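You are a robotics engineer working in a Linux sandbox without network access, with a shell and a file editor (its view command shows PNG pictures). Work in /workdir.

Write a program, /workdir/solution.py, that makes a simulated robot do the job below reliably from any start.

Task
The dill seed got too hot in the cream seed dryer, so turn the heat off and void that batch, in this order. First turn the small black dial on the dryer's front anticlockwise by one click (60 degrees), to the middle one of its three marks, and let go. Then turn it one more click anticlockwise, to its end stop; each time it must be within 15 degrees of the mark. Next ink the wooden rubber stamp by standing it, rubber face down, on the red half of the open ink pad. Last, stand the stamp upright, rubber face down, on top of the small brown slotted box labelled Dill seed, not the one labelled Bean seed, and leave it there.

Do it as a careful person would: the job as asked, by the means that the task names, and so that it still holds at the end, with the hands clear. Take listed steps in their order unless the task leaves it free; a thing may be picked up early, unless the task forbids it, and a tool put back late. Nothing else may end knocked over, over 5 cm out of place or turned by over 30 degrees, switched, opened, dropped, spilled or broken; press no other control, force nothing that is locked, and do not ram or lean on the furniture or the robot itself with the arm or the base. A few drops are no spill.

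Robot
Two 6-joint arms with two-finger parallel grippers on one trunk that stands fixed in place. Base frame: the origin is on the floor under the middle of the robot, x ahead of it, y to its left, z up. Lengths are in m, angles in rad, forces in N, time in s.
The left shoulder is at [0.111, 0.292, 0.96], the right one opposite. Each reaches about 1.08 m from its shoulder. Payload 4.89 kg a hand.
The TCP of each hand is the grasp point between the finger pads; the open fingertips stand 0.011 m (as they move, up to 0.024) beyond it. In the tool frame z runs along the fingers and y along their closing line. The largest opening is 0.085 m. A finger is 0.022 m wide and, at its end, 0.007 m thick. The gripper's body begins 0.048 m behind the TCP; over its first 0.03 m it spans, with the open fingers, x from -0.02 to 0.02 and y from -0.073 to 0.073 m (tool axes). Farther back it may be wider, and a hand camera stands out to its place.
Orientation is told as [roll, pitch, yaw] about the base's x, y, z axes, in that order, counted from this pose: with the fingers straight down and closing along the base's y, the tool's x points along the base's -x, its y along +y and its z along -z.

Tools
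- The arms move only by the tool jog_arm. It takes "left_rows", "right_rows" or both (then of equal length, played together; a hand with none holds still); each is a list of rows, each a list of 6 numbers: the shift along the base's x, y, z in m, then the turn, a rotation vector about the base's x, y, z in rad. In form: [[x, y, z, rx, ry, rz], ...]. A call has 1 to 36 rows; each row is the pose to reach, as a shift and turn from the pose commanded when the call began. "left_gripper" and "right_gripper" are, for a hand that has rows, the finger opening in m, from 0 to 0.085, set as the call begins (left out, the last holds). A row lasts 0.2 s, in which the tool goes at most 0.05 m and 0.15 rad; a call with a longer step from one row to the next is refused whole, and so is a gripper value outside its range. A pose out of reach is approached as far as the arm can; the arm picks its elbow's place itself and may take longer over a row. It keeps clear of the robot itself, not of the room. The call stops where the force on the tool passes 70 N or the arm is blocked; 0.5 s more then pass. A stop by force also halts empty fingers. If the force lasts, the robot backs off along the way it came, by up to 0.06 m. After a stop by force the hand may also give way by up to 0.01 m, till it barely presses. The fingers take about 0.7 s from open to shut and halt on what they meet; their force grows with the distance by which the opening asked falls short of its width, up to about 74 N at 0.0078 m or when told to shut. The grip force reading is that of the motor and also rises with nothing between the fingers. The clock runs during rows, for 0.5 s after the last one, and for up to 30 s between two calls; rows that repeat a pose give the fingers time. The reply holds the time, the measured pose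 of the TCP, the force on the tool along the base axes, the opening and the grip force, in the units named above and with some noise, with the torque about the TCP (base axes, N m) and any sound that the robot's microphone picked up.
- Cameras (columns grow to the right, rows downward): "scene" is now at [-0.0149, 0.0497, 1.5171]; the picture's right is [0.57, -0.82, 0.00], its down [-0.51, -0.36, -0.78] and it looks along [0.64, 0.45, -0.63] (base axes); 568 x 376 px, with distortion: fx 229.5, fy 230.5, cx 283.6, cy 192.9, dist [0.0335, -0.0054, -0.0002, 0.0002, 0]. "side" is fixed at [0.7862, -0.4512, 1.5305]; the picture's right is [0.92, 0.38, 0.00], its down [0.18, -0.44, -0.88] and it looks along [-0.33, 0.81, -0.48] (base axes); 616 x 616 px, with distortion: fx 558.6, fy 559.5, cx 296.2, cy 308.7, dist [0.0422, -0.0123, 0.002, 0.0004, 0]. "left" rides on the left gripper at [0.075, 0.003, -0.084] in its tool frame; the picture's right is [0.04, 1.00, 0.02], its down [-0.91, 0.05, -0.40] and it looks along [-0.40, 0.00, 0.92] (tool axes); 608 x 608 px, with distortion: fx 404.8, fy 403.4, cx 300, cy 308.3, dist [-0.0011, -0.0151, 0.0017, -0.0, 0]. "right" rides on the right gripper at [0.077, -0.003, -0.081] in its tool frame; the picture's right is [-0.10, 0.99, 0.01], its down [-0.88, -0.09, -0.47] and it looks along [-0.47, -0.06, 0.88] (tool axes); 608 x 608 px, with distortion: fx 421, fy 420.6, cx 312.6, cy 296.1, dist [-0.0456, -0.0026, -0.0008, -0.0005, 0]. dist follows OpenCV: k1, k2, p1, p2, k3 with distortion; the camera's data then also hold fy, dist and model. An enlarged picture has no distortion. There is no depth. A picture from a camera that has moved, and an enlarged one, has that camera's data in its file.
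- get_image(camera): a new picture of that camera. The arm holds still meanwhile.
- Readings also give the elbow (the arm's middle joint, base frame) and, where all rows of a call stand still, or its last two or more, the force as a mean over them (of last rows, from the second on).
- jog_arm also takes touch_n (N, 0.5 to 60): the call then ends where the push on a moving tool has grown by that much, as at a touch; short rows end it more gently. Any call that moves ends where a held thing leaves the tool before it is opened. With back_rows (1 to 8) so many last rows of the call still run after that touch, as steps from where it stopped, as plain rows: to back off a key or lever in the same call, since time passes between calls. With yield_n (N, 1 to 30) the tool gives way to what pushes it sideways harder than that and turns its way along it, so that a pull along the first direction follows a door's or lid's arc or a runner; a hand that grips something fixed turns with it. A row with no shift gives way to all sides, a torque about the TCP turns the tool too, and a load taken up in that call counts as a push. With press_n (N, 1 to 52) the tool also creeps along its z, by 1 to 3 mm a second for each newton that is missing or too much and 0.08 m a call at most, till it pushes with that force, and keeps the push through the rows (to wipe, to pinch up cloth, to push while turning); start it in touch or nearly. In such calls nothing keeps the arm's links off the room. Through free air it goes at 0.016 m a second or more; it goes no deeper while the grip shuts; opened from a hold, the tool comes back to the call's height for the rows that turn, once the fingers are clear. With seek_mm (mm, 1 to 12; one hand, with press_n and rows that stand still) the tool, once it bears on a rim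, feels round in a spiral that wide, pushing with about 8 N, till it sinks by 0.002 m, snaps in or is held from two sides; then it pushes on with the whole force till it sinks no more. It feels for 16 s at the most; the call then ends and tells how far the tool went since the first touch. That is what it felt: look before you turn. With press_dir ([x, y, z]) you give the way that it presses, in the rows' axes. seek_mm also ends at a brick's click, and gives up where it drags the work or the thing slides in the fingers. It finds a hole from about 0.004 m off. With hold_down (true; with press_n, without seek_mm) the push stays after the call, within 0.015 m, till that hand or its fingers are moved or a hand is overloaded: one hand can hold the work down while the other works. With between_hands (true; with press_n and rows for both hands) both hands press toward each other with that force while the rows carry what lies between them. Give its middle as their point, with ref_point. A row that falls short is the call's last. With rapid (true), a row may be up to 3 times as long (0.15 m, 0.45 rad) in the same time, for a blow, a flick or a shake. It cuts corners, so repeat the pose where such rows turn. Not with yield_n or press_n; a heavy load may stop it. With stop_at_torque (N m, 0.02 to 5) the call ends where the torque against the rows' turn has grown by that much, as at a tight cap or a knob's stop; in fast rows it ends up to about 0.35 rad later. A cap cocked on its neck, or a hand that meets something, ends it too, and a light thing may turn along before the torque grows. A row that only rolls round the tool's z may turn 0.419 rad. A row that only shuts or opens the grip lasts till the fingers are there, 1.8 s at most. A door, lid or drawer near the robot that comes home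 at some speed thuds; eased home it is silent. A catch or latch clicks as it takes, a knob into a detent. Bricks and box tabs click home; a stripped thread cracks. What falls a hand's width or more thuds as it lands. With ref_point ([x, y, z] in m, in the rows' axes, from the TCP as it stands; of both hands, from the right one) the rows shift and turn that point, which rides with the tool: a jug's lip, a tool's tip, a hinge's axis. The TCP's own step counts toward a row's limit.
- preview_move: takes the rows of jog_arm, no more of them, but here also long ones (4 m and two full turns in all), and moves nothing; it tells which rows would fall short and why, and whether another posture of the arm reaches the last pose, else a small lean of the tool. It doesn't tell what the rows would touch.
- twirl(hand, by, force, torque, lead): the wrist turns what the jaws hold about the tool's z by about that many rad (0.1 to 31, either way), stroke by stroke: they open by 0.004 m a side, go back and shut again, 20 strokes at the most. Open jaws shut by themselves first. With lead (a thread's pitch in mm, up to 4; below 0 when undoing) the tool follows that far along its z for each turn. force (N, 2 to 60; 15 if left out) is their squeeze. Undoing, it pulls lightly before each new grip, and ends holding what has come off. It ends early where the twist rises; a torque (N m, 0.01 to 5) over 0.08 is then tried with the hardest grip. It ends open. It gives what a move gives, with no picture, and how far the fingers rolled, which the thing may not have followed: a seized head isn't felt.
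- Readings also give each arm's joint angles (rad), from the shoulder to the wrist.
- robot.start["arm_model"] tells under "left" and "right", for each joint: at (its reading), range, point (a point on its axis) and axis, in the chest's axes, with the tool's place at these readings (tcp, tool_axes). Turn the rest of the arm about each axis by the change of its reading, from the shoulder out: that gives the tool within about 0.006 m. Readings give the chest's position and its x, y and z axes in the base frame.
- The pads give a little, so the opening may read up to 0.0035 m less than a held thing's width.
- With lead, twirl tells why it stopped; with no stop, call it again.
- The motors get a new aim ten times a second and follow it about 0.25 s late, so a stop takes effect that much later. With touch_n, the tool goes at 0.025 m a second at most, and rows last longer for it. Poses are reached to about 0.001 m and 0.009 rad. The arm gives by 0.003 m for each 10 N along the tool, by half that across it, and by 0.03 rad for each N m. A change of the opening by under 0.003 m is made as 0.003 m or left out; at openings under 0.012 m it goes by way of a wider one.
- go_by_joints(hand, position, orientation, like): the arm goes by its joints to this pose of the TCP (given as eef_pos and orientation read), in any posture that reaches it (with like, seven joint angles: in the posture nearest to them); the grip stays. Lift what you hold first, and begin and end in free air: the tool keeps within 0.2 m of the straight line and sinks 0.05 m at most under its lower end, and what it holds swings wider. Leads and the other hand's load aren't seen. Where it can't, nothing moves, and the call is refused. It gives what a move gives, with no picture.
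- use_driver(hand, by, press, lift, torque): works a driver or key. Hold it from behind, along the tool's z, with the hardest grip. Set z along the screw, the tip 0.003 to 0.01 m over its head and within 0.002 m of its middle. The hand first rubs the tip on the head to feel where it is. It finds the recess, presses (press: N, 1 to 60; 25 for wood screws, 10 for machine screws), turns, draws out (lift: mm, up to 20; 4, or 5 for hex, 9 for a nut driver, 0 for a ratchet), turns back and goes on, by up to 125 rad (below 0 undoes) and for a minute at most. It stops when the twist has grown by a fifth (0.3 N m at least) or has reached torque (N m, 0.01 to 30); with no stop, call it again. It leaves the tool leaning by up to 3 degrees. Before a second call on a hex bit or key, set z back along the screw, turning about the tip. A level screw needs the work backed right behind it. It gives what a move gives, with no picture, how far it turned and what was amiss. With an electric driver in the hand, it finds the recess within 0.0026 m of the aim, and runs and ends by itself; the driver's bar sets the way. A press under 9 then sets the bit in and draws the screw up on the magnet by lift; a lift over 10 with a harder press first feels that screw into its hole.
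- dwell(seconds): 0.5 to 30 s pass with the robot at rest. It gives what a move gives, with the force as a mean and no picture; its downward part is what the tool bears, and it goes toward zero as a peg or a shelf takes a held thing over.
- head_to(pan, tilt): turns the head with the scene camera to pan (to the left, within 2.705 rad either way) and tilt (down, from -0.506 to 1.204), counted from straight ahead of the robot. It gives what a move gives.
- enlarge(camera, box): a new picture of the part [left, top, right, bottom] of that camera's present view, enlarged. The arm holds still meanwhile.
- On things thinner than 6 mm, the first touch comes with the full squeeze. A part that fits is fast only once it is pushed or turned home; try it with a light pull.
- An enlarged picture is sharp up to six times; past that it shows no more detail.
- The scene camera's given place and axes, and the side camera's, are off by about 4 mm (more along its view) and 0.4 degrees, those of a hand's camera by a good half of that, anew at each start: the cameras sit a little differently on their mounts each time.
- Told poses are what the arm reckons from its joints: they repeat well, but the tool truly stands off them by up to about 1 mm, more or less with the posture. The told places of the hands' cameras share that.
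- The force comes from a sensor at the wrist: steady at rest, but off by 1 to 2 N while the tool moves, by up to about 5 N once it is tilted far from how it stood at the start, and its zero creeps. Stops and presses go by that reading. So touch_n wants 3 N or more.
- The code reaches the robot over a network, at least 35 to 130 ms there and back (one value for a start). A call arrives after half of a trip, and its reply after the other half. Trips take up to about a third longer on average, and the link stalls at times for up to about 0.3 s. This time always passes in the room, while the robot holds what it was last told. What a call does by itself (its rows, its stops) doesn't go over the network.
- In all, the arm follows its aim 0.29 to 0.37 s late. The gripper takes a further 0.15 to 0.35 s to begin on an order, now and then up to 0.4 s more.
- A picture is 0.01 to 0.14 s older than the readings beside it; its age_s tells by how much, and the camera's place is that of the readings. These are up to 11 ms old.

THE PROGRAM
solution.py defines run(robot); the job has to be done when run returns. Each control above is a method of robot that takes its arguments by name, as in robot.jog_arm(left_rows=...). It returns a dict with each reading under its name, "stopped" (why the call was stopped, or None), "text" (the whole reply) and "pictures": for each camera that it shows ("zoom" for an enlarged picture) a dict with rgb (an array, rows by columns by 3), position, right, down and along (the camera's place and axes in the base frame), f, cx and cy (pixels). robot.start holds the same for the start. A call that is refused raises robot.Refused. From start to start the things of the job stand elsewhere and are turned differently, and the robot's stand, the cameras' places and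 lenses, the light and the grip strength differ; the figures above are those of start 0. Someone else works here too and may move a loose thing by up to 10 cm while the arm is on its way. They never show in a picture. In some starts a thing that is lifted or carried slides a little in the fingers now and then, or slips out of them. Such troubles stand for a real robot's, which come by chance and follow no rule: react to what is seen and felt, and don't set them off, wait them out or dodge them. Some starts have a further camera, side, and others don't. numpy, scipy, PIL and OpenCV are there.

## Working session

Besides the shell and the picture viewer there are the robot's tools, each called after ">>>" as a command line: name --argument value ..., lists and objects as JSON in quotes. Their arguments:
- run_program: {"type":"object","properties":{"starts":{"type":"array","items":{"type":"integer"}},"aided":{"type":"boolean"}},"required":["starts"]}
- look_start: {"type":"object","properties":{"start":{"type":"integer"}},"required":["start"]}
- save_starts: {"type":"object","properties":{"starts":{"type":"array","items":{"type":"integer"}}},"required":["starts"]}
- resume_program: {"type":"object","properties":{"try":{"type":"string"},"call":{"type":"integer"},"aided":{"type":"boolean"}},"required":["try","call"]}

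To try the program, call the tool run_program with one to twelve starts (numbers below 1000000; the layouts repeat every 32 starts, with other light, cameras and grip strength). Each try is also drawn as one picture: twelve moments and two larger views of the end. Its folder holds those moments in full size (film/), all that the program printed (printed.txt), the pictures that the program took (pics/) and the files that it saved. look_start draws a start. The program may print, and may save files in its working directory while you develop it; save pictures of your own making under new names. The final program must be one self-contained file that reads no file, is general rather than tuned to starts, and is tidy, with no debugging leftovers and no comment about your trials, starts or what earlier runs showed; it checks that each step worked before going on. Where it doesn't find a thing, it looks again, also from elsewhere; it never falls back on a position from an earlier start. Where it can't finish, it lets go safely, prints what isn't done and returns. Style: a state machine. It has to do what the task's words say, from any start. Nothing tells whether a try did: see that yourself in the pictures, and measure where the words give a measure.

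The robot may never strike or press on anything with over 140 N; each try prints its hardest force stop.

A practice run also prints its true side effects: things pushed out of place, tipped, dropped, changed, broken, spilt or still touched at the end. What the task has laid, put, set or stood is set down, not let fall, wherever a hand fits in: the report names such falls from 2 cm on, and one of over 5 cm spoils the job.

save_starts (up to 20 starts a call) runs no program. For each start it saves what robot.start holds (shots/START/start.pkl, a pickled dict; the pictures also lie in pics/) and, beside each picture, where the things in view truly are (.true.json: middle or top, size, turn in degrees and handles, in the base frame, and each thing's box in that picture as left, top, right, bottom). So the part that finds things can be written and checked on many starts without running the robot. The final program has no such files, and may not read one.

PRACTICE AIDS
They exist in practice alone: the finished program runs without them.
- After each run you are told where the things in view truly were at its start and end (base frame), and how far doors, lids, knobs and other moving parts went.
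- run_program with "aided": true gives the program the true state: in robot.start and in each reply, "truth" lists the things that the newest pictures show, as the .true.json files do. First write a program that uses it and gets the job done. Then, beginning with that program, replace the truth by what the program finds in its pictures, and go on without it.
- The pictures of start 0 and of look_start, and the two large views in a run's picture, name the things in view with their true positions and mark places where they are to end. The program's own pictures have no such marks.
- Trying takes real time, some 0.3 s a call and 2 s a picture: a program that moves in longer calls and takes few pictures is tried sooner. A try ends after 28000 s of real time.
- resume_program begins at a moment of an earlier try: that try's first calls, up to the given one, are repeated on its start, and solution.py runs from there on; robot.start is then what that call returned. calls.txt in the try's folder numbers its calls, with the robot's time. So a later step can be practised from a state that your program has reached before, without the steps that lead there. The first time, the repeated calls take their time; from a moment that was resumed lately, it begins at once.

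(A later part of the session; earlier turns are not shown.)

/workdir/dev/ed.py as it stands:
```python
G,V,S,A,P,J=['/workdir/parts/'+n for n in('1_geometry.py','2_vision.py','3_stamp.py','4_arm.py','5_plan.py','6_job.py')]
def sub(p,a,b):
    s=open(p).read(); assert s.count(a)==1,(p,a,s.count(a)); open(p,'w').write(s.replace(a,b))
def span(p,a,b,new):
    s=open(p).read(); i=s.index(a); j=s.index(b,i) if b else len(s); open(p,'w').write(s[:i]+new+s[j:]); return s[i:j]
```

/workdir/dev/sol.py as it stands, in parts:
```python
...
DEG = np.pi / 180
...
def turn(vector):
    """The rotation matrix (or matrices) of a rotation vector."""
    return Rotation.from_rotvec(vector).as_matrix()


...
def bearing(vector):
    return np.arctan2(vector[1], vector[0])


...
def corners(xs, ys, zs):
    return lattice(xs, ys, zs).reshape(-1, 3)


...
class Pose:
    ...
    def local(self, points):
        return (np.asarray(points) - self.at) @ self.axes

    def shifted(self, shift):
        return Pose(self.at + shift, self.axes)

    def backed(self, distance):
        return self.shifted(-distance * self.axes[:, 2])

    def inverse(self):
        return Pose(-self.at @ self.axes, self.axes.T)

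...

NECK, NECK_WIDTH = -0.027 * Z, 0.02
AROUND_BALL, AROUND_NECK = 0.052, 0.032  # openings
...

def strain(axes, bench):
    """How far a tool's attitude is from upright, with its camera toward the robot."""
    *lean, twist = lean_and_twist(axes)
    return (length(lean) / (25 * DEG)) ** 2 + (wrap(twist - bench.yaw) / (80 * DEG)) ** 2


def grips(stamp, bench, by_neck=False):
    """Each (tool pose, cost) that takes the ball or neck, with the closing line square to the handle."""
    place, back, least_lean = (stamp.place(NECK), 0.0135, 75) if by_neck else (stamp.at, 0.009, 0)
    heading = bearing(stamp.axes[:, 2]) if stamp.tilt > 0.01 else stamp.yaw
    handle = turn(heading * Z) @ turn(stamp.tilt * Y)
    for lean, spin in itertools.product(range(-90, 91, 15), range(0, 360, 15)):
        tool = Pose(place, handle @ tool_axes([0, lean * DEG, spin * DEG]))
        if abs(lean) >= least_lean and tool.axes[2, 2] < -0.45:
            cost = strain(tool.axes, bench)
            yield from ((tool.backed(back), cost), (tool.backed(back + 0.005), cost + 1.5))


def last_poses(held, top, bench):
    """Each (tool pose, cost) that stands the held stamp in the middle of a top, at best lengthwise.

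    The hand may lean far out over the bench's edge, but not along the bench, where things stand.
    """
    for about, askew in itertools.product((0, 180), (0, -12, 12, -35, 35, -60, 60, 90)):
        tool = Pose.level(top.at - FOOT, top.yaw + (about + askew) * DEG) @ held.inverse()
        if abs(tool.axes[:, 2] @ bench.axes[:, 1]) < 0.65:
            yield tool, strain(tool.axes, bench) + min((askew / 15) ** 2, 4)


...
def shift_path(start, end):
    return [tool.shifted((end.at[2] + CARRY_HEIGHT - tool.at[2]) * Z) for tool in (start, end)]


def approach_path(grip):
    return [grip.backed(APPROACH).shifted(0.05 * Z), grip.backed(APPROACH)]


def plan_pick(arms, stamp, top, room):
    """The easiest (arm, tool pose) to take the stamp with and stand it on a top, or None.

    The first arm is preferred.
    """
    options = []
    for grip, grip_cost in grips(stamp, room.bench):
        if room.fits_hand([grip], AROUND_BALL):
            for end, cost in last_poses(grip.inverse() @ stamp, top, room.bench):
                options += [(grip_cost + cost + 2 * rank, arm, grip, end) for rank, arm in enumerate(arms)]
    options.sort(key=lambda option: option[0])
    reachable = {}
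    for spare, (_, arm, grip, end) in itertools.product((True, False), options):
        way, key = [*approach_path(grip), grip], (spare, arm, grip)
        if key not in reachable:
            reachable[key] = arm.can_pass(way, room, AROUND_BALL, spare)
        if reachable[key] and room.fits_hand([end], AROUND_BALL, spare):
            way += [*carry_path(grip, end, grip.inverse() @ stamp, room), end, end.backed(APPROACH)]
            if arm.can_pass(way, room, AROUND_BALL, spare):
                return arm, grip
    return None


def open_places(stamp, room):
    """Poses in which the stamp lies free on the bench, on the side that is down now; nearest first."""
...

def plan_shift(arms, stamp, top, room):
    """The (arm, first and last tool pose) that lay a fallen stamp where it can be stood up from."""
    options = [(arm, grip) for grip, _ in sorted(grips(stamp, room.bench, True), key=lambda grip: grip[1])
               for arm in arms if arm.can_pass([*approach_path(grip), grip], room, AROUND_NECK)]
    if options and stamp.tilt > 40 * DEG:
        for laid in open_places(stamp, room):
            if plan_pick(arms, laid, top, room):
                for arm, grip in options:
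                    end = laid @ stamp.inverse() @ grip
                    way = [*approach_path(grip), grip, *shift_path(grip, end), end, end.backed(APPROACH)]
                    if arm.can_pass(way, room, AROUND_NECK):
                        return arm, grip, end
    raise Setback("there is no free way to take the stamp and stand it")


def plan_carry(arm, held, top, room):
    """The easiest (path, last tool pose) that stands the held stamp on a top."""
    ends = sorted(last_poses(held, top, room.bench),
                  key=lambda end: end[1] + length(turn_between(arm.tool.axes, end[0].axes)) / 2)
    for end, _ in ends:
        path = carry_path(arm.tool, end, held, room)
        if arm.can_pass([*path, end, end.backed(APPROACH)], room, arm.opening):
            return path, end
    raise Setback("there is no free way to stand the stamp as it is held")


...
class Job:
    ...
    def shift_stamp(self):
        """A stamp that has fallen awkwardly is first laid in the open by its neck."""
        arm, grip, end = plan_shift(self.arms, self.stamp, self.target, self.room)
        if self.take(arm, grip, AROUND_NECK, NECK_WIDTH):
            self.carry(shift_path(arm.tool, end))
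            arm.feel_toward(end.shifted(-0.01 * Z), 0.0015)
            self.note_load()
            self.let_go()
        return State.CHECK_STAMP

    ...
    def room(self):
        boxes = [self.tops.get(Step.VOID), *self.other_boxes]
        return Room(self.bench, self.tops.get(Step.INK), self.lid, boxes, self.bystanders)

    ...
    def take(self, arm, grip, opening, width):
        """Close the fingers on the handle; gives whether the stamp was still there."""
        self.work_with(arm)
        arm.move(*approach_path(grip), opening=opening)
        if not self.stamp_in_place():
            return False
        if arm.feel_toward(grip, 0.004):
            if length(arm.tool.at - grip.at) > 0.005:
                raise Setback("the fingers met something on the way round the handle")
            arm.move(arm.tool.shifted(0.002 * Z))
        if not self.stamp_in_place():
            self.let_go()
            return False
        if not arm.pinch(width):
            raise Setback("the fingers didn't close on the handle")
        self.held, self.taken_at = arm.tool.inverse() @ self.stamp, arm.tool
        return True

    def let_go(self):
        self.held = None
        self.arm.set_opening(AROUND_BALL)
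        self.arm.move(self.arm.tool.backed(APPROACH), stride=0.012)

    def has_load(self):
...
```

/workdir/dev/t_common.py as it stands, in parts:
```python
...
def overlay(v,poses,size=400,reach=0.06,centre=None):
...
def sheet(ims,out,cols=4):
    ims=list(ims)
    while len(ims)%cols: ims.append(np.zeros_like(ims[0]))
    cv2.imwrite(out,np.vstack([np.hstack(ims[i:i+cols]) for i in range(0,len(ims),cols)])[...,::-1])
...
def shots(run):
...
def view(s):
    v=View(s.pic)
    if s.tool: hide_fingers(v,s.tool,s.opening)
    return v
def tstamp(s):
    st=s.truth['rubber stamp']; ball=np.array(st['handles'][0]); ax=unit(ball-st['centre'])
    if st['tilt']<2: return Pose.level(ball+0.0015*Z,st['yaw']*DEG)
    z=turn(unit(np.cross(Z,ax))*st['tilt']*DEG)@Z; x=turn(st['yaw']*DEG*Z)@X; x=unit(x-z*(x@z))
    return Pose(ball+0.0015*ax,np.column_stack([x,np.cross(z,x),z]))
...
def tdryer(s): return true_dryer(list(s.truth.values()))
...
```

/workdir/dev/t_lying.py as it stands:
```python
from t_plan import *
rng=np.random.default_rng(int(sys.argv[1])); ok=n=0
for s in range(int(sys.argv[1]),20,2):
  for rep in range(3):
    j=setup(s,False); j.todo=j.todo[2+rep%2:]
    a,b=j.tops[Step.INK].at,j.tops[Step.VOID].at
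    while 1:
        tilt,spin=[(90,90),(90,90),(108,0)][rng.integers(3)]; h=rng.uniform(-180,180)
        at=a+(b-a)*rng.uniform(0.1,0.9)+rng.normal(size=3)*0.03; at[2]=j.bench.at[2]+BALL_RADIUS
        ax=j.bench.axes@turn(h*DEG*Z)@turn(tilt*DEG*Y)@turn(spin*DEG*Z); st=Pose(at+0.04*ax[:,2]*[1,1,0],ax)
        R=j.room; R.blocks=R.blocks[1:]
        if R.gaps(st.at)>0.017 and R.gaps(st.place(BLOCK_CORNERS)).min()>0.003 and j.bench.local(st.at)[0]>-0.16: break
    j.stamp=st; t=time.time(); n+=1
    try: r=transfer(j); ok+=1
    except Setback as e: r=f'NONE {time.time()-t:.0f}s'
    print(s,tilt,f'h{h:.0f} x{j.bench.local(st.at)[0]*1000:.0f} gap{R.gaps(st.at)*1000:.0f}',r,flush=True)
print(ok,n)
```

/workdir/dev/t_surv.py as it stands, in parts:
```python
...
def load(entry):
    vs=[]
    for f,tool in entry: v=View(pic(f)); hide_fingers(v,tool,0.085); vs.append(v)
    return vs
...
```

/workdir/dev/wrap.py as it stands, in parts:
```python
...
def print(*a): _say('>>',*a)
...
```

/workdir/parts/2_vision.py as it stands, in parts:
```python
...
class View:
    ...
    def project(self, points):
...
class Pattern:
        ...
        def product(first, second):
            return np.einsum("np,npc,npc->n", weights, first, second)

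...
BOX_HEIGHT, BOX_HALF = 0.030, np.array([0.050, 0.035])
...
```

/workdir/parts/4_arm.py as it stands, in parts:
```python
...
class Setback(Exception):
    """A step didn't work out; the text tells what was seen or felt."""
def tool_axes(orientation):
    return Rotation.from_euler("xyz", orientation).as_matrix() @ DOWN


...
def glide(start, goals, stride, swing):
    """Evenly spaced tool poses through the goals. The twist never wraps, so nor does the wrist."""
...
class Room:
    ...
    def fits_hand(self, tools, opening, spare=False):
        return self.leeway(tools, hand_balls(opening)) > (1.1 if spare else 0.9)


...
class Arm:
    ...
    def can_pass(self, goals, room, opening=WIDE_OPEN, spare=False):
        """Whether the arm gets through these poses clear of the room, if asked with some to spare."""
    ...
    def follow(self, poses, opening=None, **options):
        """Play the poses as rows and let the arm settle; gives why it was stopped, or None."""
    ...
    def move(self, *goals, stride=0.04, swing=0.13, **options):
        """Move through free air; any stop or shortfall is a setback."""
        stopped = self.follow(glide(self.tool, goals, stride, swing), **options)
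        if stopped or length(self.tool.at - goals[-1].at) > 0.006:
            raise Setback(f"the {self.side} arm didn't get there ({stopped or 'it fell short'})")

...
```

>>> run_program --starts '[67,69,79,47,163,107,76]' --aided true

```text
start 67: the program ran to its end; ended at 504 s after 206 calls; force stops 0; side effects: stamp tipped; picture: runs/025_start67/film.png
truly, at the start (base frame, m): seed dryer heat dial middle [0.736, 0.337, 1.106], turned to 60.0 degrees (shut -60.0, open 60.0); rubber stamp middle [0.726, -0.213, 0.893], turned 90.0 degrees; ink pad top [0.707, -0.415, 0.868], turned -16.0 degrees; seed drying box middle [0.722, -0.108, 0.869], turned -15.0 degrees; seed dryer start key middle [0.763, 0.133, 1.106], slid to -0.0 (shut 0.0, open 0.003)
truly, at the end (base frame, m): seed dryer heat dial middle [0.736, 0.337, 1.106], turned to -59.9 degrees (shut -60.0, open 60.0); rubber stamp middle [0.67, -0.157, 0.869], turned 50.0 degrees; ink pad top [0.707, -0.415, 0.868], turned -16.0 degrees; seed drying box middle [0.722, -0.107, 0.869], turned -14.0 degrees
truly, parts that move: seed dryer heat dial turns from -60 (shut) to 60 (open) degrees: 60 at the start, -59.9 to 60 on the way, -59.9 at the end; seed dryer start key slides from 0 (shut) to 3 (open) mm: -0 at the start, -0 to -0 on the way, -0 at the end; seed dryer door turns from 0 (shut) to 100 (open) degrees: 0 at the start, 0 to 0 on the way, 0 at the end; disc polisher start key slides from 0 (shut) to 3 (open) mm: -0 at the start, -0 to -0 on the way, -0 at the end; disc polisher lid turns from 0 (shut) to 95 (open) degrees: -0 at the start, -0 to -0 on the way, -0 at the end; tape eraser erase key slides from 0 (shut) to 3 (open) mm: -0 at the start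, -0 to -0 on the way, -0 at the end; badge press arm turns from 0 (shut) to 32 (open) degrees: -0 at the start, -0 to -0 on the way, -0 at the end
Setback in CARRY_STAMP: the stamp has slipped out of the fingers
Setback in SHIFT_STAMP: there is no free way to take the stamp and stand it
Setback in SHIFT_STAMP: there is no free way to take the stamp and stand it
Setback in SHIFT_STAMP: there is no free way to take the stamp and stand it
Setback in SHIFT_STAMP: there is no free way to take the stamp and stand it
Not done: ink the stamp on the pad; stand the stamp on the Dill seed box. cpu 284

start 69: the program ran to its end; ended at 383 s after 143 calls; force stops 0; side effects: none; picture: runs/025_start69/film.png
truly, at the start (base frame, m): seed dryer heat dial middle [0.824, -0.187, 1.102], turned to 60.0 degrees (shut -60.0, open 60.0); rubber stamp middle [0.424, -0.582, 0.889], turned 71.0 degrees; ink pad top [0.328, -0.717, 0.864], turned -41.0 degrees; seed drying box middle [0.492, -0.469, 0.865], turned 153.0 degrees
truly, at the end (base frame, m): seed dryer heat dial middle [0.824, -0.187, 1.102], turned to -60.0 degrees (shut -60.0, open 60.0); rubber stamp middle [0.492, -0.468, 0.919], turned 153.0 degrees; ink pad top [0.329, -0.716, 0.864], turned -41.0 degrees; seed drying box middle [0.492, -0.469, 0.865], turned 153.0 degrees; seed dryer start key middle [0.692, -0.344, 1.102], slid to -0.0 (shut 0.0, open 0.003)
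truly, parts that move: seed dryer heat dial turns from -60 (shut) to 60 (open) degrees: 60 at the start, -60 to 60 on the way, -60 at the end; seed dryer start key slides from 0 (shut) to 3 (open) mm: -0 at the start, -0 to -0 on the way, -0 at the end; seed dryer door turns from 0 (shut) to 100 (open) degrees: 0 at the start, 0 to 0 on the way, 0 at the end; disc polisher start key slides from 0 (shut) to 3 (open) mm: -0 at the start, -0 to -0 on the way, -0 at the end; disc polisher lid turns from 0 (shut) to 95 (open) degrees: -0 at the start, -0 to -0 on the way, -0 at the end; tape eraser erase key slides from 0 (shut) to 3 (open) mm: -0 at the start, -0 to -0 on the way, -0 at the end; badge press arm turns from 0 (shut) to 32 (open) degrees: -0 at the start, -0 to -0 on the way, -0 at the end
Setback in CARRY_STAMP: the stamp has slipped out of the fingers
Setback in CARRY_STAMP: the stamp has slipped out of the fingers
The job is done. cpu 161

start 79: the program ran to its end; ended at 424 s after 145 calls; force stops 0; side effects: none; picture: runs/025_start79/film.png
truly, at the start (base frame, m): seed dryer heat dial middle [0.837, 0.319, 1.108], turned to 60.0 degrees (shut -60.0, open 60.0); rubber stamp middle [0.676, -0.247, 0.895], turned 100.0 degrees; ink pad top [0.683, -0.401, 0.87], turned 58.0 degrees; seed drying box middle [0.714, -0.118, 0.871], turned -107.0 degrees
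truly, at the end (base frame, m): seed dryer heat dial middle [0.837, 0.319, 1.108], turned to -59.8 degrees (shut -60.0, open 60.0); rubber stamp middle [0.712, -0.118, 0.925], turned -107.0 degrees; ink pad top [0.683, -0.401, 0.87], turned 59.0 degrees; seed drying box middle [0.714, -0.118, 0.871], turned -107.0 degrees
truly, parts that move: seed dryer heat dial turns from -60 (shut) to 60 (open) degrees: 60 at the start, -59.8 to 60 on the way, -59.8 at the end; seed dryer start key slides from 0 (shut) to 3 (open) mm: -0 at the start, -0 to -0 on the way, -0 at the end; seed dryer door turns from 0 (shut) to 100 (open) degrees: 0 at the start, 0 to 0 on the way, 0 at the end; disc polisher start key slides from 0 (shut) to 3 (open) mm: -0 at the start, -0 to -0 on the way, -0 at the end; disc polisher lid turns from 0 (shut) to 95 (open) degrees: -0 at the start, -0 to -0 on the way, -0 at the end; tape eraser erase key slides from 0 (shut) to 3 (open) mm: -0 at the start, -0 to -0 on the way, -0 at the end; badge press arm turns from 0 (shut) to 32 (open) degrees: -0 at the start, -0 to -0 on the way, -0 at the end
Setback in CARRY_STAMP: the stamp has slipped out of the fingers
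The job is done. cpu 184

start 47: the program ran to its end; ended at 283 s after 102 calls; force stops 0; side effects: none; picture: runs/025_start47/film.png
truly, at the start (base frame, m): seed dryer heat dial middle [0.837, 0.319, 1.108], turned to 60.0 degrees (shut -60.0, open 60.0); rubber stamp middle [0.676, -0.247, 0.895], turned 100.0 degrees; ink pad top [0.683, -0.401, 0.87], turned 58.0 degrees; seed drying box middle [0.714, -0.118, 0.871], turned -107.0 degrees
truly, at the end (base frame, m): seed dryer heat dial middle [0.837, 0.319, 1.108], turned to -59.9 degrees (shut -60.0, open 60.0); rubber stamp middle [0.714, -0.117, 0.925], turned 73.0 degrees; ink pad top [0.683, -0.401, 0.87], turned 59.0 degrees; seed drying box middle [0.714, -0.118, 0.871], turned -107.0 degrees
truly, parts that move: seed dryer heat dial turns from -60 (shut) to 60 (open) degrees: 60 at the start, -59.9 to 60 on the way, -59.9 at the end; seed dryer start key slides from 0 (shut) to 3 (open) mm: -0 at the start, -0 to -0 on the way, -0 at the end; seed dryer door turns from 0 (shut) to 100 (open) degrees: 0 at the start, 0 to 0 on the way, 0 at the end; disc polisher start key slides from 0 (shut) to 3 (open) mm: -0 at the start, -0 to -0 on the way, -0 at the end; disc polisher lid turns from 0 (shut) to 95 (open) degrees: -0 at the start, -0 to -0 on the way, -0 at the end; tape eraser erase key slides from 0 (shut) to 3 (open) mm: -0 at the start, -0 to -0 on the way, -0 at the end; badge press arm turns from 0 (shut) to 32 (open) degrees: -0 at the start, -0 to -0 on the way, -0 at the end
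Setback in CARRY_STAMP: the stamp has slipped out of the fingers
The job is done. cpu 127

start 163: the program ran to its end; ended at 336 s after 125 calls; force stops 0; side effects: none; picture: runs/025_start163/film.png
truly, at the start (base frame, m): seed dryer heat dial middle [0.736, 0.337, 1.106], turned to 60.0 degrees (shut -60.0, open 60.0); rubber stamp middle [0.726, -0.213, 0.893], turned 90.0 degrees; ink pad top [0.707, -0.415, 0.868], turned -16.0 degrees; seed drying box middle [0.722, -0.108, 0.869], turned -15.0 degrees; seed dryer start key middle [0.763, 0.133, 1.106], slid to -0.0 (shut 0.0, open 0.003)
truly, at the end (base frame, m): seed dryer heat dial middle [0.736, 0.337, 1.106], turned to -60.0 degrees (shut -60.0, open 60.0); rubber stamp middle [0.722, -0.109, 0.923], turned 166.0 degrees; ink pad top [0.707, -0.416, 0.868], turned -16.0 degrees; seed drying box middle [0.722, -0.108, 0.869], turned -15.0 degrees
truly, parts that move: seed dryer heat dial turns from -60 (shut) to 60 (open) degrees: 60 at the start, -60 to 60 on the way, -60 at the end; seed dryer start key slides from 0 (shut) to 3 (open) mm: -0 at the start, -0 to -0 on the way, -0 at the end; seed dryer door turns from 0 (shut) to 100 (open) degrees: 0 at the start, 0 to 0 on the way, 0 at the end; disc polisher start key slides from 0 (shut) to 3 (open) mm: -0 at the start, -0 to -0 on the way, -0 at the end; disc polisher lid turns from 0 (shut) to 95 (open) degrees: -0 at the start, -0 to -0 on the way, -0 at the end; tape eraser erase key slides from 0 (shut) to 3 (open) mm: -0 at the start, -0 to -0 on the way, -0 at the end; badge press arm turns from 0 (shut) to 32 (open) degrees: -0 at the start, -0 to -0 on the way, -0 at the end
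Setback in CARRY_STAMP: the stamp has slipped out of the fingers
The job is done. cpu 149

start 107: the program ran to its end; ended at 176 s after 81 calls; force stops 0; side effects: stamp tipped; picture: runs/025_start107/film.png
truly, at the start (base frame, m): seed dryer heat dial middle [0.73, 0.426, 1.121], turned to 60.0 degrees (shut -60.0, open 60.0); rubber stamp middle [0.736, -0.155, 0.908], turned -8.0 degrees; ink pad top [0.71, -0.347, 0.883], turned 30.0 degrees; seed drying box middle [0.681, -0.032, 0.884], turned 103.0 degrees
truly, at the end (base frame, m): seed dryer heat dial middle [0.73, 0.426, 1.121], turned to -60.0 degrees (shut -60.0, open 60.0); rubber stamp middle [0.692, -0.119, 0.885], turned 39.0 degrees; ink pad top [0.71, -0.347, 0.883], turned 30.0 degrees; seed drying box middle [0.681, -0.031, 0.884], turned 103.0 degrees; tape eraser erase key middle [0.856, -0.286, 0.932], slid to -0.0 (shut 0.0, open 0.003); disc polisher start key middle [0.838, -0.046, 0.912], slid to -0.0 (shut 0.0, open 0.003); ink pad middle [0.692, -0.315, 0.877], turned 30.0 degrees; tape eraser middle [0.933, -0.233, 0.899], turned -88.0 degrees; badge blank middle [0.748, -0.427, 0.871], turned 158.0 degrees; disc polisher lid middle [0.938, 0.007, 0.929], turned to -0.0 degrees (shut 0.0, open 95.0); disc polisher middle [0.925, 0.006, 0.894], turned -88.0 degrees; seed drying box middle [0.664, 0.098, 0.884], turned -88.0 degrees; badge blank middle [0.662, -0.492, 0.871], turned -173.0 degrees; badge press arm middle [0.965, -0.456, 0.979], turned to -0.0 degrees (shut 0.0, open 32.0); disc polisher cord middle [1.083, -0.054, 0.894]; tape eraser cord middle [1.091, -0.299, 0.893]
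truly, parts that move: seed dryer heat dial turns from -60 (shut) to 60 (open) degrees: 60 at the start, -60 to 60 on the way, -60 at the end; seed dryer start key slides from 0 (shut) to 3 (open) mm: -0 at the start, -0 to -0 on the way, -0 at the end; seed dryer door turns from 0 (shut) to 100 (open) degrees: 0 at the start, 0 to 0 on the way, 0 at the end; disc polisher start key slides from 0 (shut) to 3 (open) mm: -0 at the start, -0 to -0 on the way, -0 at the end; disc polisher lid turns from 0 (shut) to 95 (open) degrees: -0 at the start, -0 to -0 on the way, -0 at the end; tape eraser erase key slides from 0 (shut) to 3 (open) mm: -0 at the start, -0 to -0 on the way, -0 at the end; badge press arm turns from 0 (shut) to 32 (open) degrees: -0 at the start, -0 to -0 on the way, -0 at the end
Setback in CARRY_STAMP: the stamp has slipped out of the fingers
Setback in RECOVER: the right arm didn't get there (it fell short)
Setback in RECOVER: the right arm didn't get there (it fell short)
Setback in RECOVER: the right arm didn't get there (it fell short)
Setback in RECOVER: the right arm didn't get there (it fell short)
Setback in WITHDRAW: the right arm didn't get there (it fell short)
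Not done: ink the stamp on the pad; stand the stamp on the Dill seed box. cpu 72

start 76: the program ran to its end; ended at 609 s after 240 calls; force stops 0; side effects: none; picture: runs/025_start76/film.png
truly, at the start (base frame, m): seed dryer heat dial middle [0.764, 0.424, 1.112], turned to 60.0 degrees (shut -60.0, open 60.0); rubber stamp middle [0.735, -0.131, 0.899], turned -70.0 degrees; ink pad top [0.711, -0.334, 0.874], turned 37.0 degrees; seed drying box middle [0.739, -0.026, 0.875], turned 12.0 degrees
truly, at the end (base frame, m): seed dryer heat dial middle [0.764, 0.424, 1.112], turned to -60.0 degrees (shut -60.0, open 60.0); rubber stamp middle [0.74, -0.025, 0.929], turned -170.0 degrees; ink pad top [0.711, -0.334, 0.874], turned 37.0 degrees; seed drying box middle [0.74, -0.024, 0.875], turned 11.0 degrees
truly, parts that move: seed dryer heat dial turns from -60 (shut) to 60 (open) degrees: 60 at the start, -60 to 60 on the way, -60 at the end; seed dryer start key slides from 0 (shut) to 3 (open) mm: -0 at the start, -0 to -0 on the way, -0 at the end; seed dryer door turns from 0 (shut) to 100 (open) degrees: 0 at the start, 0 to 0 on the way, 0 at the end; disc polisher start key slides from 0 (shut) to 3 (open) mm: -0 at the start, -0 to -0 on the way, -0 at the end; disc polisher lid turns from 0 (shut) to 95 (open) degrees: -0 at the start, -0 to -0 on the way, -0 at the end; tape eraser erase key slides from 0 (shut) to 3 (open) mm: -0 at the start, -0 to -0 on the way, -0 at the end; badge press arm turns from 0 (shut) to 32 (open) degrees: -0 at the start, -0 to -0 on the way, -0 at the end
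Setback in CARRY_STAMP: the stamp has slipped out of the fingers
Setback in SHIFT_STAMP: there is no free way to take the stamp and stand it
Setback in SHIFT_STAMP: there is no free way to take the stamp and stand it
The job is done. cpu 326
```

```bash
cd /workdir/dev && export OMP_NUM_THREADS=1; python3 - <<'E'
import pickle,numpy as np
np.set_printoptions(precision=3,suppress=True)
for run,rg in (('025_start107',range(70,82)),('024_start70',range(199,204))):
  L=pickle.load(open(f'/workdir/runs/{run}/log.pkl','rb'))
  for i in rg:
    n,k,r,st=L[i]
    if n=='jog_arm': print(i,st,len(k['right_rows']),np.array(k['right_rows'][-1]),k.get('right_gripper'),'->',r['right_eef_pos'],r['right_orientation'],r['right_ft_force'],r['right_joint angles'],(r['stopped'] or '')[:60],r['text'].split('tilt:')[1][18:200])
E
for s in 67 76; do sed -n '/Setback/,$p' ../runs/025_start$s/trace.txt | grep -E 'find_stamp|SHIFT|bystanders' | cut -c1-130 | head -12; done
cat > t_x.py <<'E'
from t_common import *
ims=[]
for r in ('025_start67','025_start76'):
    S=[s for s in shots(r).values() if s.state=='check_stamp'][3:6]
    ims+=[overlay(view(s),[tstamp(s)],450,0.1) for s in S]
sheet(ims,'/workdir/pics/t.png',3)
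E
python3 t_x.py
```

```text
70 pick_stamp 3 [0. 0. 0. 0. 0. 0.] 0.05 -> [0.7315, -0.1839, 0.9867] [-0.337, 0.503, -0.403] [-0.3, 0.5, 0.2] [0.162, 1.049, 0.0, 0.34, 0.792, 1.607, 0.489]  
71 pick_stamp 3 [0. 0. 0. 0. 0. 0.] 0.029 -> [0.7315, -0.1839, 0.9867] [-0.337, 0.503, -0.403] [-0.6, 0.7, 0.1] [0.162, 1.047, 0.0, 0.34, 0.792, 1.607, 0.489]  
72 withdraw 3 [0. 0. 0. 0. 0. 0.] 0.052 -> [0.7315, -0.1839, 0.9867] [-0.337, 0.503, -0.403] [-0.5, 0.4, 0.4] [0.162, 1.047, 0.0, 0.34, 0.792, 1.607, 0.489]  
73 withdraw 7 [ 0.027  0.006  0.041  0.    -0.     0.   ] None -> [0.7398, -0.1816, 0.9991] [-0.335, 0.499, -0.403] [-0.6, 0.4, -0.8] [0.162, 1.189, 0.0, 0.026, 0.621, 1.606, 0.489]  
74 withdraw 3 [0. 0. 0. 0. 0. 0.] 0.052 -> [0.7394, -0.1818, 0.9992] [-0.337, 0.501, -0.403] [-0.6, 0.2, -0.9] [0.162, 1.189, 0.0, 0.026, 0.62, 1.607, 0.489]  
75 withdraw 7 [ 0.027  0.006  0.041  0.    -0.     0.   ] None -> [0.7392, -0.1817, 1.001] [-0.335, 0.499, -0.403] [-1.2, 0.1, -1.3] [0.162, 1.189, 0.0, 0.019, 0.616, 1.607, 0.489]  
76 withdraw 3 [0. 0. 0. 0. 0. 0.] 0.052 -> [0.7392, -0.1817, 1.0011] [-0.335, 0.499, -0.403] [-1.2, 0.2, -1.1] [0.162, 1.189, 0.0, 0.019, 0.616, 1.606, 0.489]  
77 withdraw 7 [ 0.027  0.006  0.041  0.    -0.    -0.   ] None -> [0.7401, -0.1818, 1.0027] [-0.332, 0.492, -0.402] [-0.3, 0.1, -0.8] [0.162, 1.175, 0.0, 0.044, 0.634, 1.607, 0.49]  
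78 withdraw 3 [0. 0. 0. 0. 0. 0.] 0.052 -> [0.7403, -0.1817, 1.0026] [-0.332, 0.492, -0.402] [-0.3, 0.0, -0.5] [0.162, 1.173, 0.0, 0.047, 0.635, 1.607, 0.49]  
79 withdraw 7 [ 0.027  0.006  0.042  0.    -0.     0.   ] None -> [0.7401, -0.1818, 1.0045] [-0.33, 0.49, -0.4] [-1.1, 0.6, 0.0] [0.162, 1.175, 0.0, 0.038, 0.63, 1.607, 0.49]  
80 withdraw 3 [0. 0. 0. 0. 0. 0.] 0.052 -> [0.74, -0.1818, 1.0042] [-0.33, 0.49, -0.4] [-1.2, 0.6, -0.5] [0.162, 1.175, 0.0, 0.037, 0.63, 1.607, 0.49]  
81 withdraw 7 [ 0.027  0.006  0.042  0.    -0.     0.   ] None -> [0.7399, -0.1818, 1.0054] [-0.33, 0.49, -0.4] [-0.7, 0.3, -1.1] [0.162, 1.18, 0.0, 0.024, 0.623, 1.607, 0.49]  
199 None 8 [-0.     0.001 -0.05  -0.003 -0.     0.002] None -> [0.2929, -0.5911, 0.9314] [0.004, -0.005, -0.78] [0.8, -0.6, 0.0] [-1.119, -0.499, 0.0, 2.491, 1.997, 1.567, -0.339]  
200 None 3 [0. 0. 0. 0. 0. 0.] 0.0289 -> [0.2929, -0.591, 0.9316] [0.004, -0.005, -0.78] [0.6, -0.6, 0.1] [-1.121, -0.499, 0.0, 2.491, 1.995, 1.566, -0.34] stopped in row 3 (right hand): the held thing left the tool; topped in row 3 (right hand): the held thing left the tool; the commanded pose is now the measured one
201 None 14 [0.    0.    0.001 0.001 0.006 0.002] None -> [0.2948, -0.5904, 0.9514] [0.007, -0.016, -0.778] [2.1, 6.7, 49.3] [-1.121, -0.525, 0.0, 2.452, 1.936, 1.559, -0.342]  
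202 None 3 [0. 0. 0. 0. 0. 0.] 0.052 -> [0.2947, -0.5918, 0.9532] [0.012, -0.016, -0.777] [0.3, -1.1, 0.4] [-1.126, -0.532, 0.0, 2.447, 1.925, 1.553, -0.349]  
203 None 4 [-0.002  0.001  0.038  0.003  0.02  -0.001] None -> [0.2914, -0.59, 0.9703] [-0.016, 0.012, -0.777] [1.1, -0.5, 0.2] [-1.103, -0.538, 0.0, 2.398, 1.854, 1.59, -0.325]  
    find_stamp #84 (0.62, 'err [2.1, -0.6, 0.0] tilt 86/89 dyaw -0') 15.6s
    find_stamp #90 (0.59, 'err [2.0, -0.9, -2.6] tilt 90/89 dyaw 0') 15.0s
SHIFT_STAMP #90 right t 212.2 op 0.0853 0.1 F [ 0.7 -0.5  0.4]
>> Setback in SHIFT_STAMP: there is no free way to take the stamp and stand it
    find_stamp #98 (0.55, 'err [2.1, -1.1, -2.4] tilt 89/89 dyaw 0') 16.4s
    find_bystanders #116 (9, [[-146, -975, 0, -108, -933, 125], [-168, -975, 0, -108, -923, 240]]) 2.3s
    find_stamp #128 (0.59, 'err [2.3, -1.2, -3.3] tilt 91/89 dyaw 0') 14.4s
SHIFT_STAMP #128 right t 301.9 op 0.0853 0.2 F [ 0.5 -1.1  0.5]
>> Setback in SHIFT_STAMP: there is no free way to take the stamp and stand it
    find_stamp #136 (0.57, 'err [1.9, -0.9, -0.6] tilt 90/89 dyaw -0') 17.0s
    find_bystanders #154 (9, [[-146, -975, 0, -108, -933, 125], [-170, -975, 0, -108, -925, 240]]) 2.1s
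    find_stamp #166 (0.58, 'err [2.0, -0.8, -1.4] tilt 89/89 dyaw -0') 15.2s
    find_stamp #81 (0.55, 'err [1.2, -2.0, -0.6] tilt 74/74 dyaw -10') 15.0s
    find_stamp #87 (0.55, 'err [1.0, -1.8, 0.1] tilt 73/74 dyaw -9') 14.7s
SHIFT_STAMP #87 right t 205.2 op 0.0851 0.1 F [-0.2 -0.7 -1.4]
>> Setback in SHIFT_STAMP: there is no free way to take the stamp and stand it
    find_stamp #95 (0.5, 'err [1.6, -1.8, -0.9] tilt 73/74 dyaw -16') 17.6s
    find_bystanders #113 (9, [[-156, -804, 0, -116, -756, 125], [-10, -980, 0, 26, -944, 240]]) 2.4s
    find_stamp #140 (0.55, 'err [1.1, -1.6, 0.1] tilt 73/74 dyaw -7') 15.8s
SHIFT_STAMP #140 right t 321.3 op 0.0851 0.0 F [-0.3 -1.  -1. ]
>> Setback in SHIFT_STAMP: there is no free way to take the stamp and stand it
    find_stamp #148 (0.51, 'err [1.8, -1.8, -1.0] tilt 73/74 dyaw -15') 17.0s
    find_bystanders #166 (9, [[-8, -976, 0, 26, -944, 240]]) 2.6s
    find_stamp #193 (0.55, 'err [1.2, -1.6, -0.0] tilt 73/74 dyaw -6') 14.2s
```

View /workdir/pics/t.png

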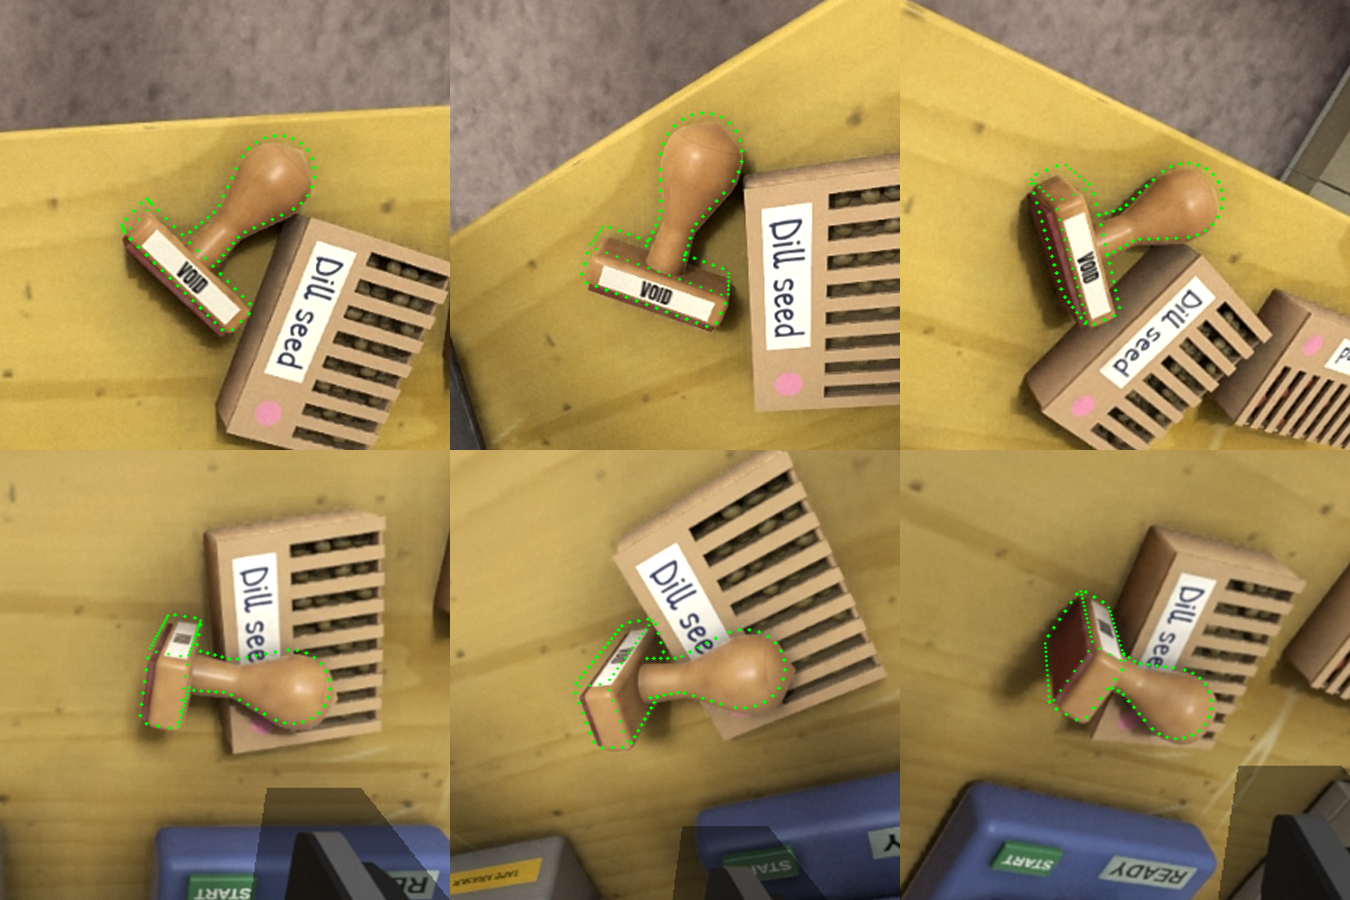

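```bash
cd /workdir/dev && export OMP_NUM_THREADS=1; python3 - <<'E'
from ed import *
span(P,'NECK, NECK_WIDTH','def strain','''NECK, BLOCK_ENDS = -0.027 * Z, corners([-0.025, 0.025], 0, -0.053)
SIDE_WIDTH = 0.02  # of the neck, and of the block with its rubber
AROUND_BALL, AROUND_SIDE = 0.052, 0.032  # openings
APPROACH = 0.05
CARRY_HEIGHT = BOX_HEIGHT + 0.016
BENCH_FRONT = -0.16


''')
span(P,'def grips(stamp','def last_poses','''def ball_grips(stamp):
    """Each (tool pose, cost) that takes the ball with the closing line square to the handle."""
    heading = bearing(stamp.axes[:, 2]) if stamp.tilt > 0.01 else stamp.yaw
    handle = turn(heading * Z) @ turn(stamp.tilt * Y)
    for lean, spin in itertools.product(range(-90, 91, 15), range(0, 360, 15)):
        tool = Pose(stamp.at, handle @ tool_axes([0, lean * DEG, spin * DEG]))
        if tool.axes[2, 2] < -0.45:
            yield from ((tool.backed(0.009), 0), (tool.backed(0.014), 1.5))


def side_grips(stamp):
    """Tool poses square to a fallen stamp's handle that take its neck, or else an end of its block."""
    for roll, back, spin in itertools.product((0, 180, 90, 270), (0.0135, 0.0185), range(0, 360, 15)):
        axes = stamp.axes @ turn(spin * DEG * Z) @ turn(90 * DEG * Y) @ turn(roll * DEG * Z)
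        for place in stamp.place(BLOCK_ENDS if roll % 180 else [NECK]):
            if axes[2, 2] < -0.6 and (place - stamp.at) @ axes[:, 2] < 0.008:
                yield Pose(place, axes).backed(back)


''')
sub(P,'''    for grip, grip_cost in grips(stamp, room.bench):
        if room.fits_hand([grip], AROUND_BALL):
            for end, cost in last_poses(grip.inverse() @ stamp, top, room.bench):
                options += [(grip_cost + cost + 2 * rank, arm, grip, end) for rank, arm in enumerate(arms)]
''','''    for grip, grip_cost in ball_grips(stamp):
        if room.fits_hand([grip], AROUND_BALL):
            for end, end_cost in last_poses(grip.inverse() @ stamp, top, room.bench):
                cost = grip_cost + strain(grip.axes, room.bench) + end_cost
                options += [(cost + 2 * rank, arm, grip, end) for rank, arm in enumerate(arms)]
''')
span(P,'def side_grips','def last_poses','''def side_grips(stamp):
    """Each (tool pose, cost) square to the handle that takes the neck, or a near end of the block."""
    for spin, roll in itertools.product(range(0, 360, 15), range(0, 360, 90)):
        axes = stamp.axes @ turn(spin * DEG * Z) @ turn(90 * DEG * Y) @ turn(roll * DEG * Z)
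        places, cost = (BLOCK_ENDS, 3) if roll % 180 else ([NECK], 0)
        for tool in (Pose(place, axes) for place in stamp.place(places)):
            if axes[2, 2] < -0.6 and tool.local(stamp.at)[2] > -0.008:
                yield from ((tool.backed(0.0135), cost), (tool.backed(0.0185), cost + 1.5))


''')
span(P,'def plan_shift','def plan_carry','''def plan_shift(arms, stamp, top, room):
    """The arm, and first and last tool pose, that lay a fallen stamp where it can be stood up from."""
    grips = sorted(side_grips(stamp), key=lambda grip: grip[1] + strain(grip[0].axes, room.bench))
    options = [(arm, grip) for grip, _ in grips for arm in arms
               if arm.can_pass([*approach_path(grip), grip], room, AROUND_SIDE)]
    for laid in open_places(stamp, room):
        if options and plan_pick(arms, laid, top, room):
            for arm, grip in options[:12]:
                end = laid @ stamp.inverse() @ grip
                way = [*approach_path(grip), grip, *shift_path(grip, end), end, end.backed(APPROACH)]
                if arm.can_pass(way, room, AROUND_SIDE):
                    return arm, grip, end
    raise Setback("there is no free way to take the stamp and stand it")


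''')
sub(J,'AROUND_NECK, NECK_WIDTH','AROUND_SIDE, SIDE_WIDTH')
sub(J,'is first laid in the open by its neck.','is first laid in the open.')
sub(J,'Close the fingers on the handle; gives whether the stamp was still there.','Close the fingers on the stamp; gives whether it was still there.')
sub(J,'on the way round the handle','on the way round the stamp')
sub(J,"didn't close on the handle","didn't close on the stamp")
sub(J,'''        self.arm.move(self.arm.tool.backed(APPROACH), stride=0.012)
''','''        self.arm.follow(glide(self.arm.tool, [self.arm.tool.backed(APPROACH)], 0.012, 0.13))
''')
E
cat > t_x.py <<'E'
from t_common import *
S=[s for s in shots('025_start76').values() if s.state=='spot_bystanders' and 95<s.i<=113]
b=tdryer(S[-1]).shifted(-0.252*Z); ims=[]
for s in S:
    v=view(s); im=(v.rgb*255).astype(np.uint8).copy()
    for x,y in((-.144,-.792),(-.128,-.768),(-.144,-.768),(-.128,-.792)):
        p=v.project(b.place([[x,y,0.015],[x,y,0.085]])).astype(int); cv2.line(im,tuple(p[0]),tuple(p[1]),(0,255,0),1)
    ims.append(cv2.resize(im,(450,450)))
sheet(ims[:6],'/workdir/pics/t.png',3)
E
python3 t_x.py; sed -i 's/R.gaps(st.at)>0.017 and R.gaps(st.place(BLOCK_CORNERS)).min()>0.003/0.0155<R.gaps(st.at)<0.03 and R.gaps(st.place(BLOCK_CORNERS)).min()>0.0005/' t_lying.py;  (python3 t_lying.py 0 > /tmp/l0.txt 2>&1 &) ; sleep 3; python3 t_lying.py 1 > /tmp/l1.txt 2>&1; sleep 30; grep -hE 'NONE|^[0-9]+ 30$|Error|unreach' /tmp/l0.txt /tmp/l1.txt
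```

```text
14 108 h147 x-23 gap18 NONE 7s
14 108 h32 x-62 gap22 NONE 24s
28 30
7 90 h-148 x-20 gap16 NONE 1s
13 108 h-54 x-13 gap26 NONE 10s
28 30
```

View /workdir/pics/t.png

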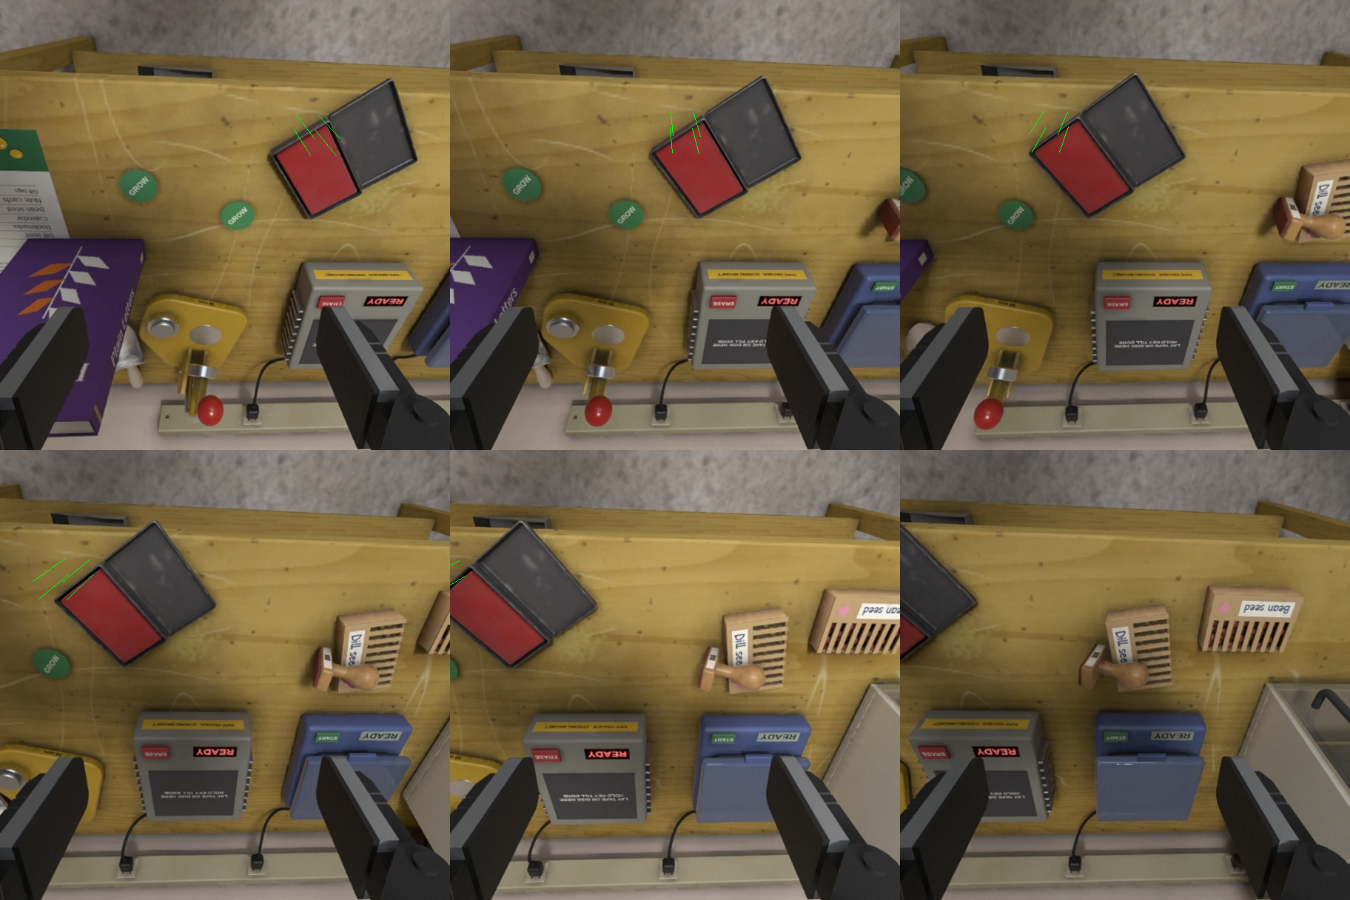

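```bash
cd /workdir && grep -nE "find_tops|SURVEY|read_label|plan_pick" runs/025_start76/trace.txt | cut -c1-170 | head -30; grep -h -A3 SURVEY runs/02[1-5]_*/trace.txt runs/01[78]_*/trace.txt | grep "'pad'" | sed 's/.*pad., //' | cut -c1-8,20-60 | grep -E "\), \(|\[\]" | head
```

```text
20:SURVEY_BENCH #27 left t 55.9 op 0.0851 0.0 F [ 1.  -0.5  0.4]
23:    find_tops #33 ('pad', [(0.89, [0, 0, 0])]) 10.5s
24:    find_tops #33 ('box', [(0.95, [-45, 124, 0]), (0.95, [2, 0, 0])]) 12.0s
28:    read_label #54 Bean 0.0s
29:    read_label #57 Dill 0.0s
33:    plan_pick #63 ('right', [0.0, 0.0, 65.0]) 0.6s
44:    plan_pick #87 None 0.1s
45:    plan_pick #87 None 0.3s
46:    plan_pick #87 None 0.3s
47:    plan_pick #87 None 0.1s
48:    plan_pick #87 None 0.1s
49:    plan_pick #87 None 0.2s
50:    plan_pick #87 None 0.2s
51:    plan_pick #87 None 0.3s
52:    plan_pick #87 None 0.2s
53:    plan_pick #87 None 0.2s
54:    plan_pick #87 None 0.1s
55:    plan_pick #87 None 0.0s
56:    plan_pick #87 None 0.2s
57:    plan_pick #87 None 0.3s
58:    plan_pick #87 None 0.2s
59:    plan_pick #87 None 0.2s
60:    plan_pick #87 None 0.1s
61:    plan_pick #87 None 0.2s
62:    plan_pick #87 None 0.3s
63:    plan_pick #87 None 0.3s
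64:    plan_pick #87 None 0.3s
65:    plan_pick #87 None 0.2s
66:    plan_pick #87 None 0.2s
67:    plan_pick #87 None 0.3s
[(0.9, []) 10.1s
[]) 9.7s
[]) 9.4s
```

```bash
cd /workdir && sed -n '44,$p' runs/025_start76/trace.txt | grep -E "find_tops|SURVEY|read_label|plan_pick|PICK|SHIFT" | sed 's/ [0-9.]*s$//' | uniq -c | cut -c1-170 | head -30
```

```text
     75     plan_pick #87 None
      1 >> Setback in SHIFT_STAMP: there is no free way to take the stamp and stand it
      1 SURVEY_BENCH #89 right t 241.0 op 0.0851 0.1 F [-0.3 -0.6 -0.1]
      1     find_tops #95 ('pad', [(0.89, [0, 0, 0])])
      1     find_tops #95 ('box', [(0.95, [-45, 122, 0]), (0.86, [1, 0, 0])])
      1     read_label #116 Bean
      1     read_label #119 None
      1     read_label #122 None
      1     read_label #125 None
      1     read_label #128 None
      1     read_label #131 None
      1     read_label #134 None
      1 PICK_STAMP #140 right t 321.3 op 0.0851 0.0 F [-0.3 -1.  -1. ]
      1     plan_pick #140 None
      1 SHIFT_STAMP #140 right t 321.3 op 0.0851 0.0 F [-0.3 -1.  -1. ]
     75     plan_pick #140 None
      1 >> Setback in SHIFT_STAMP: there is no free way to take the stamp and stand it
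      1 SURVEY_BENCH #142 right t 357.1 op 0.0851 0.0 F [ 0.1 -0.5 -0.2]
      1     find_tops #148 ('pad', [(0.89, [0, 0, 0])])
      1     find_tops #148 ('box', [(0.95, [-45, 122, 0]), (0.86, [1, 0, 0])])
      1     read_label #169 Bean
      1     read_label #172 None
      1     read_label #175 None
      1     read_label #178 None
      1     read_label #181 None
      1     read_label #184 None
      1     read_label #187 None
      1 PICK_STAMP #193 right t 437.9 op 0.0851 0.2 F [-0.5 -0.6 -0.7]
      1     plan_pick #193 ('right', [-13.0, 1.0, 87.0])
      1     find_tops #207 ('pad', [])
```

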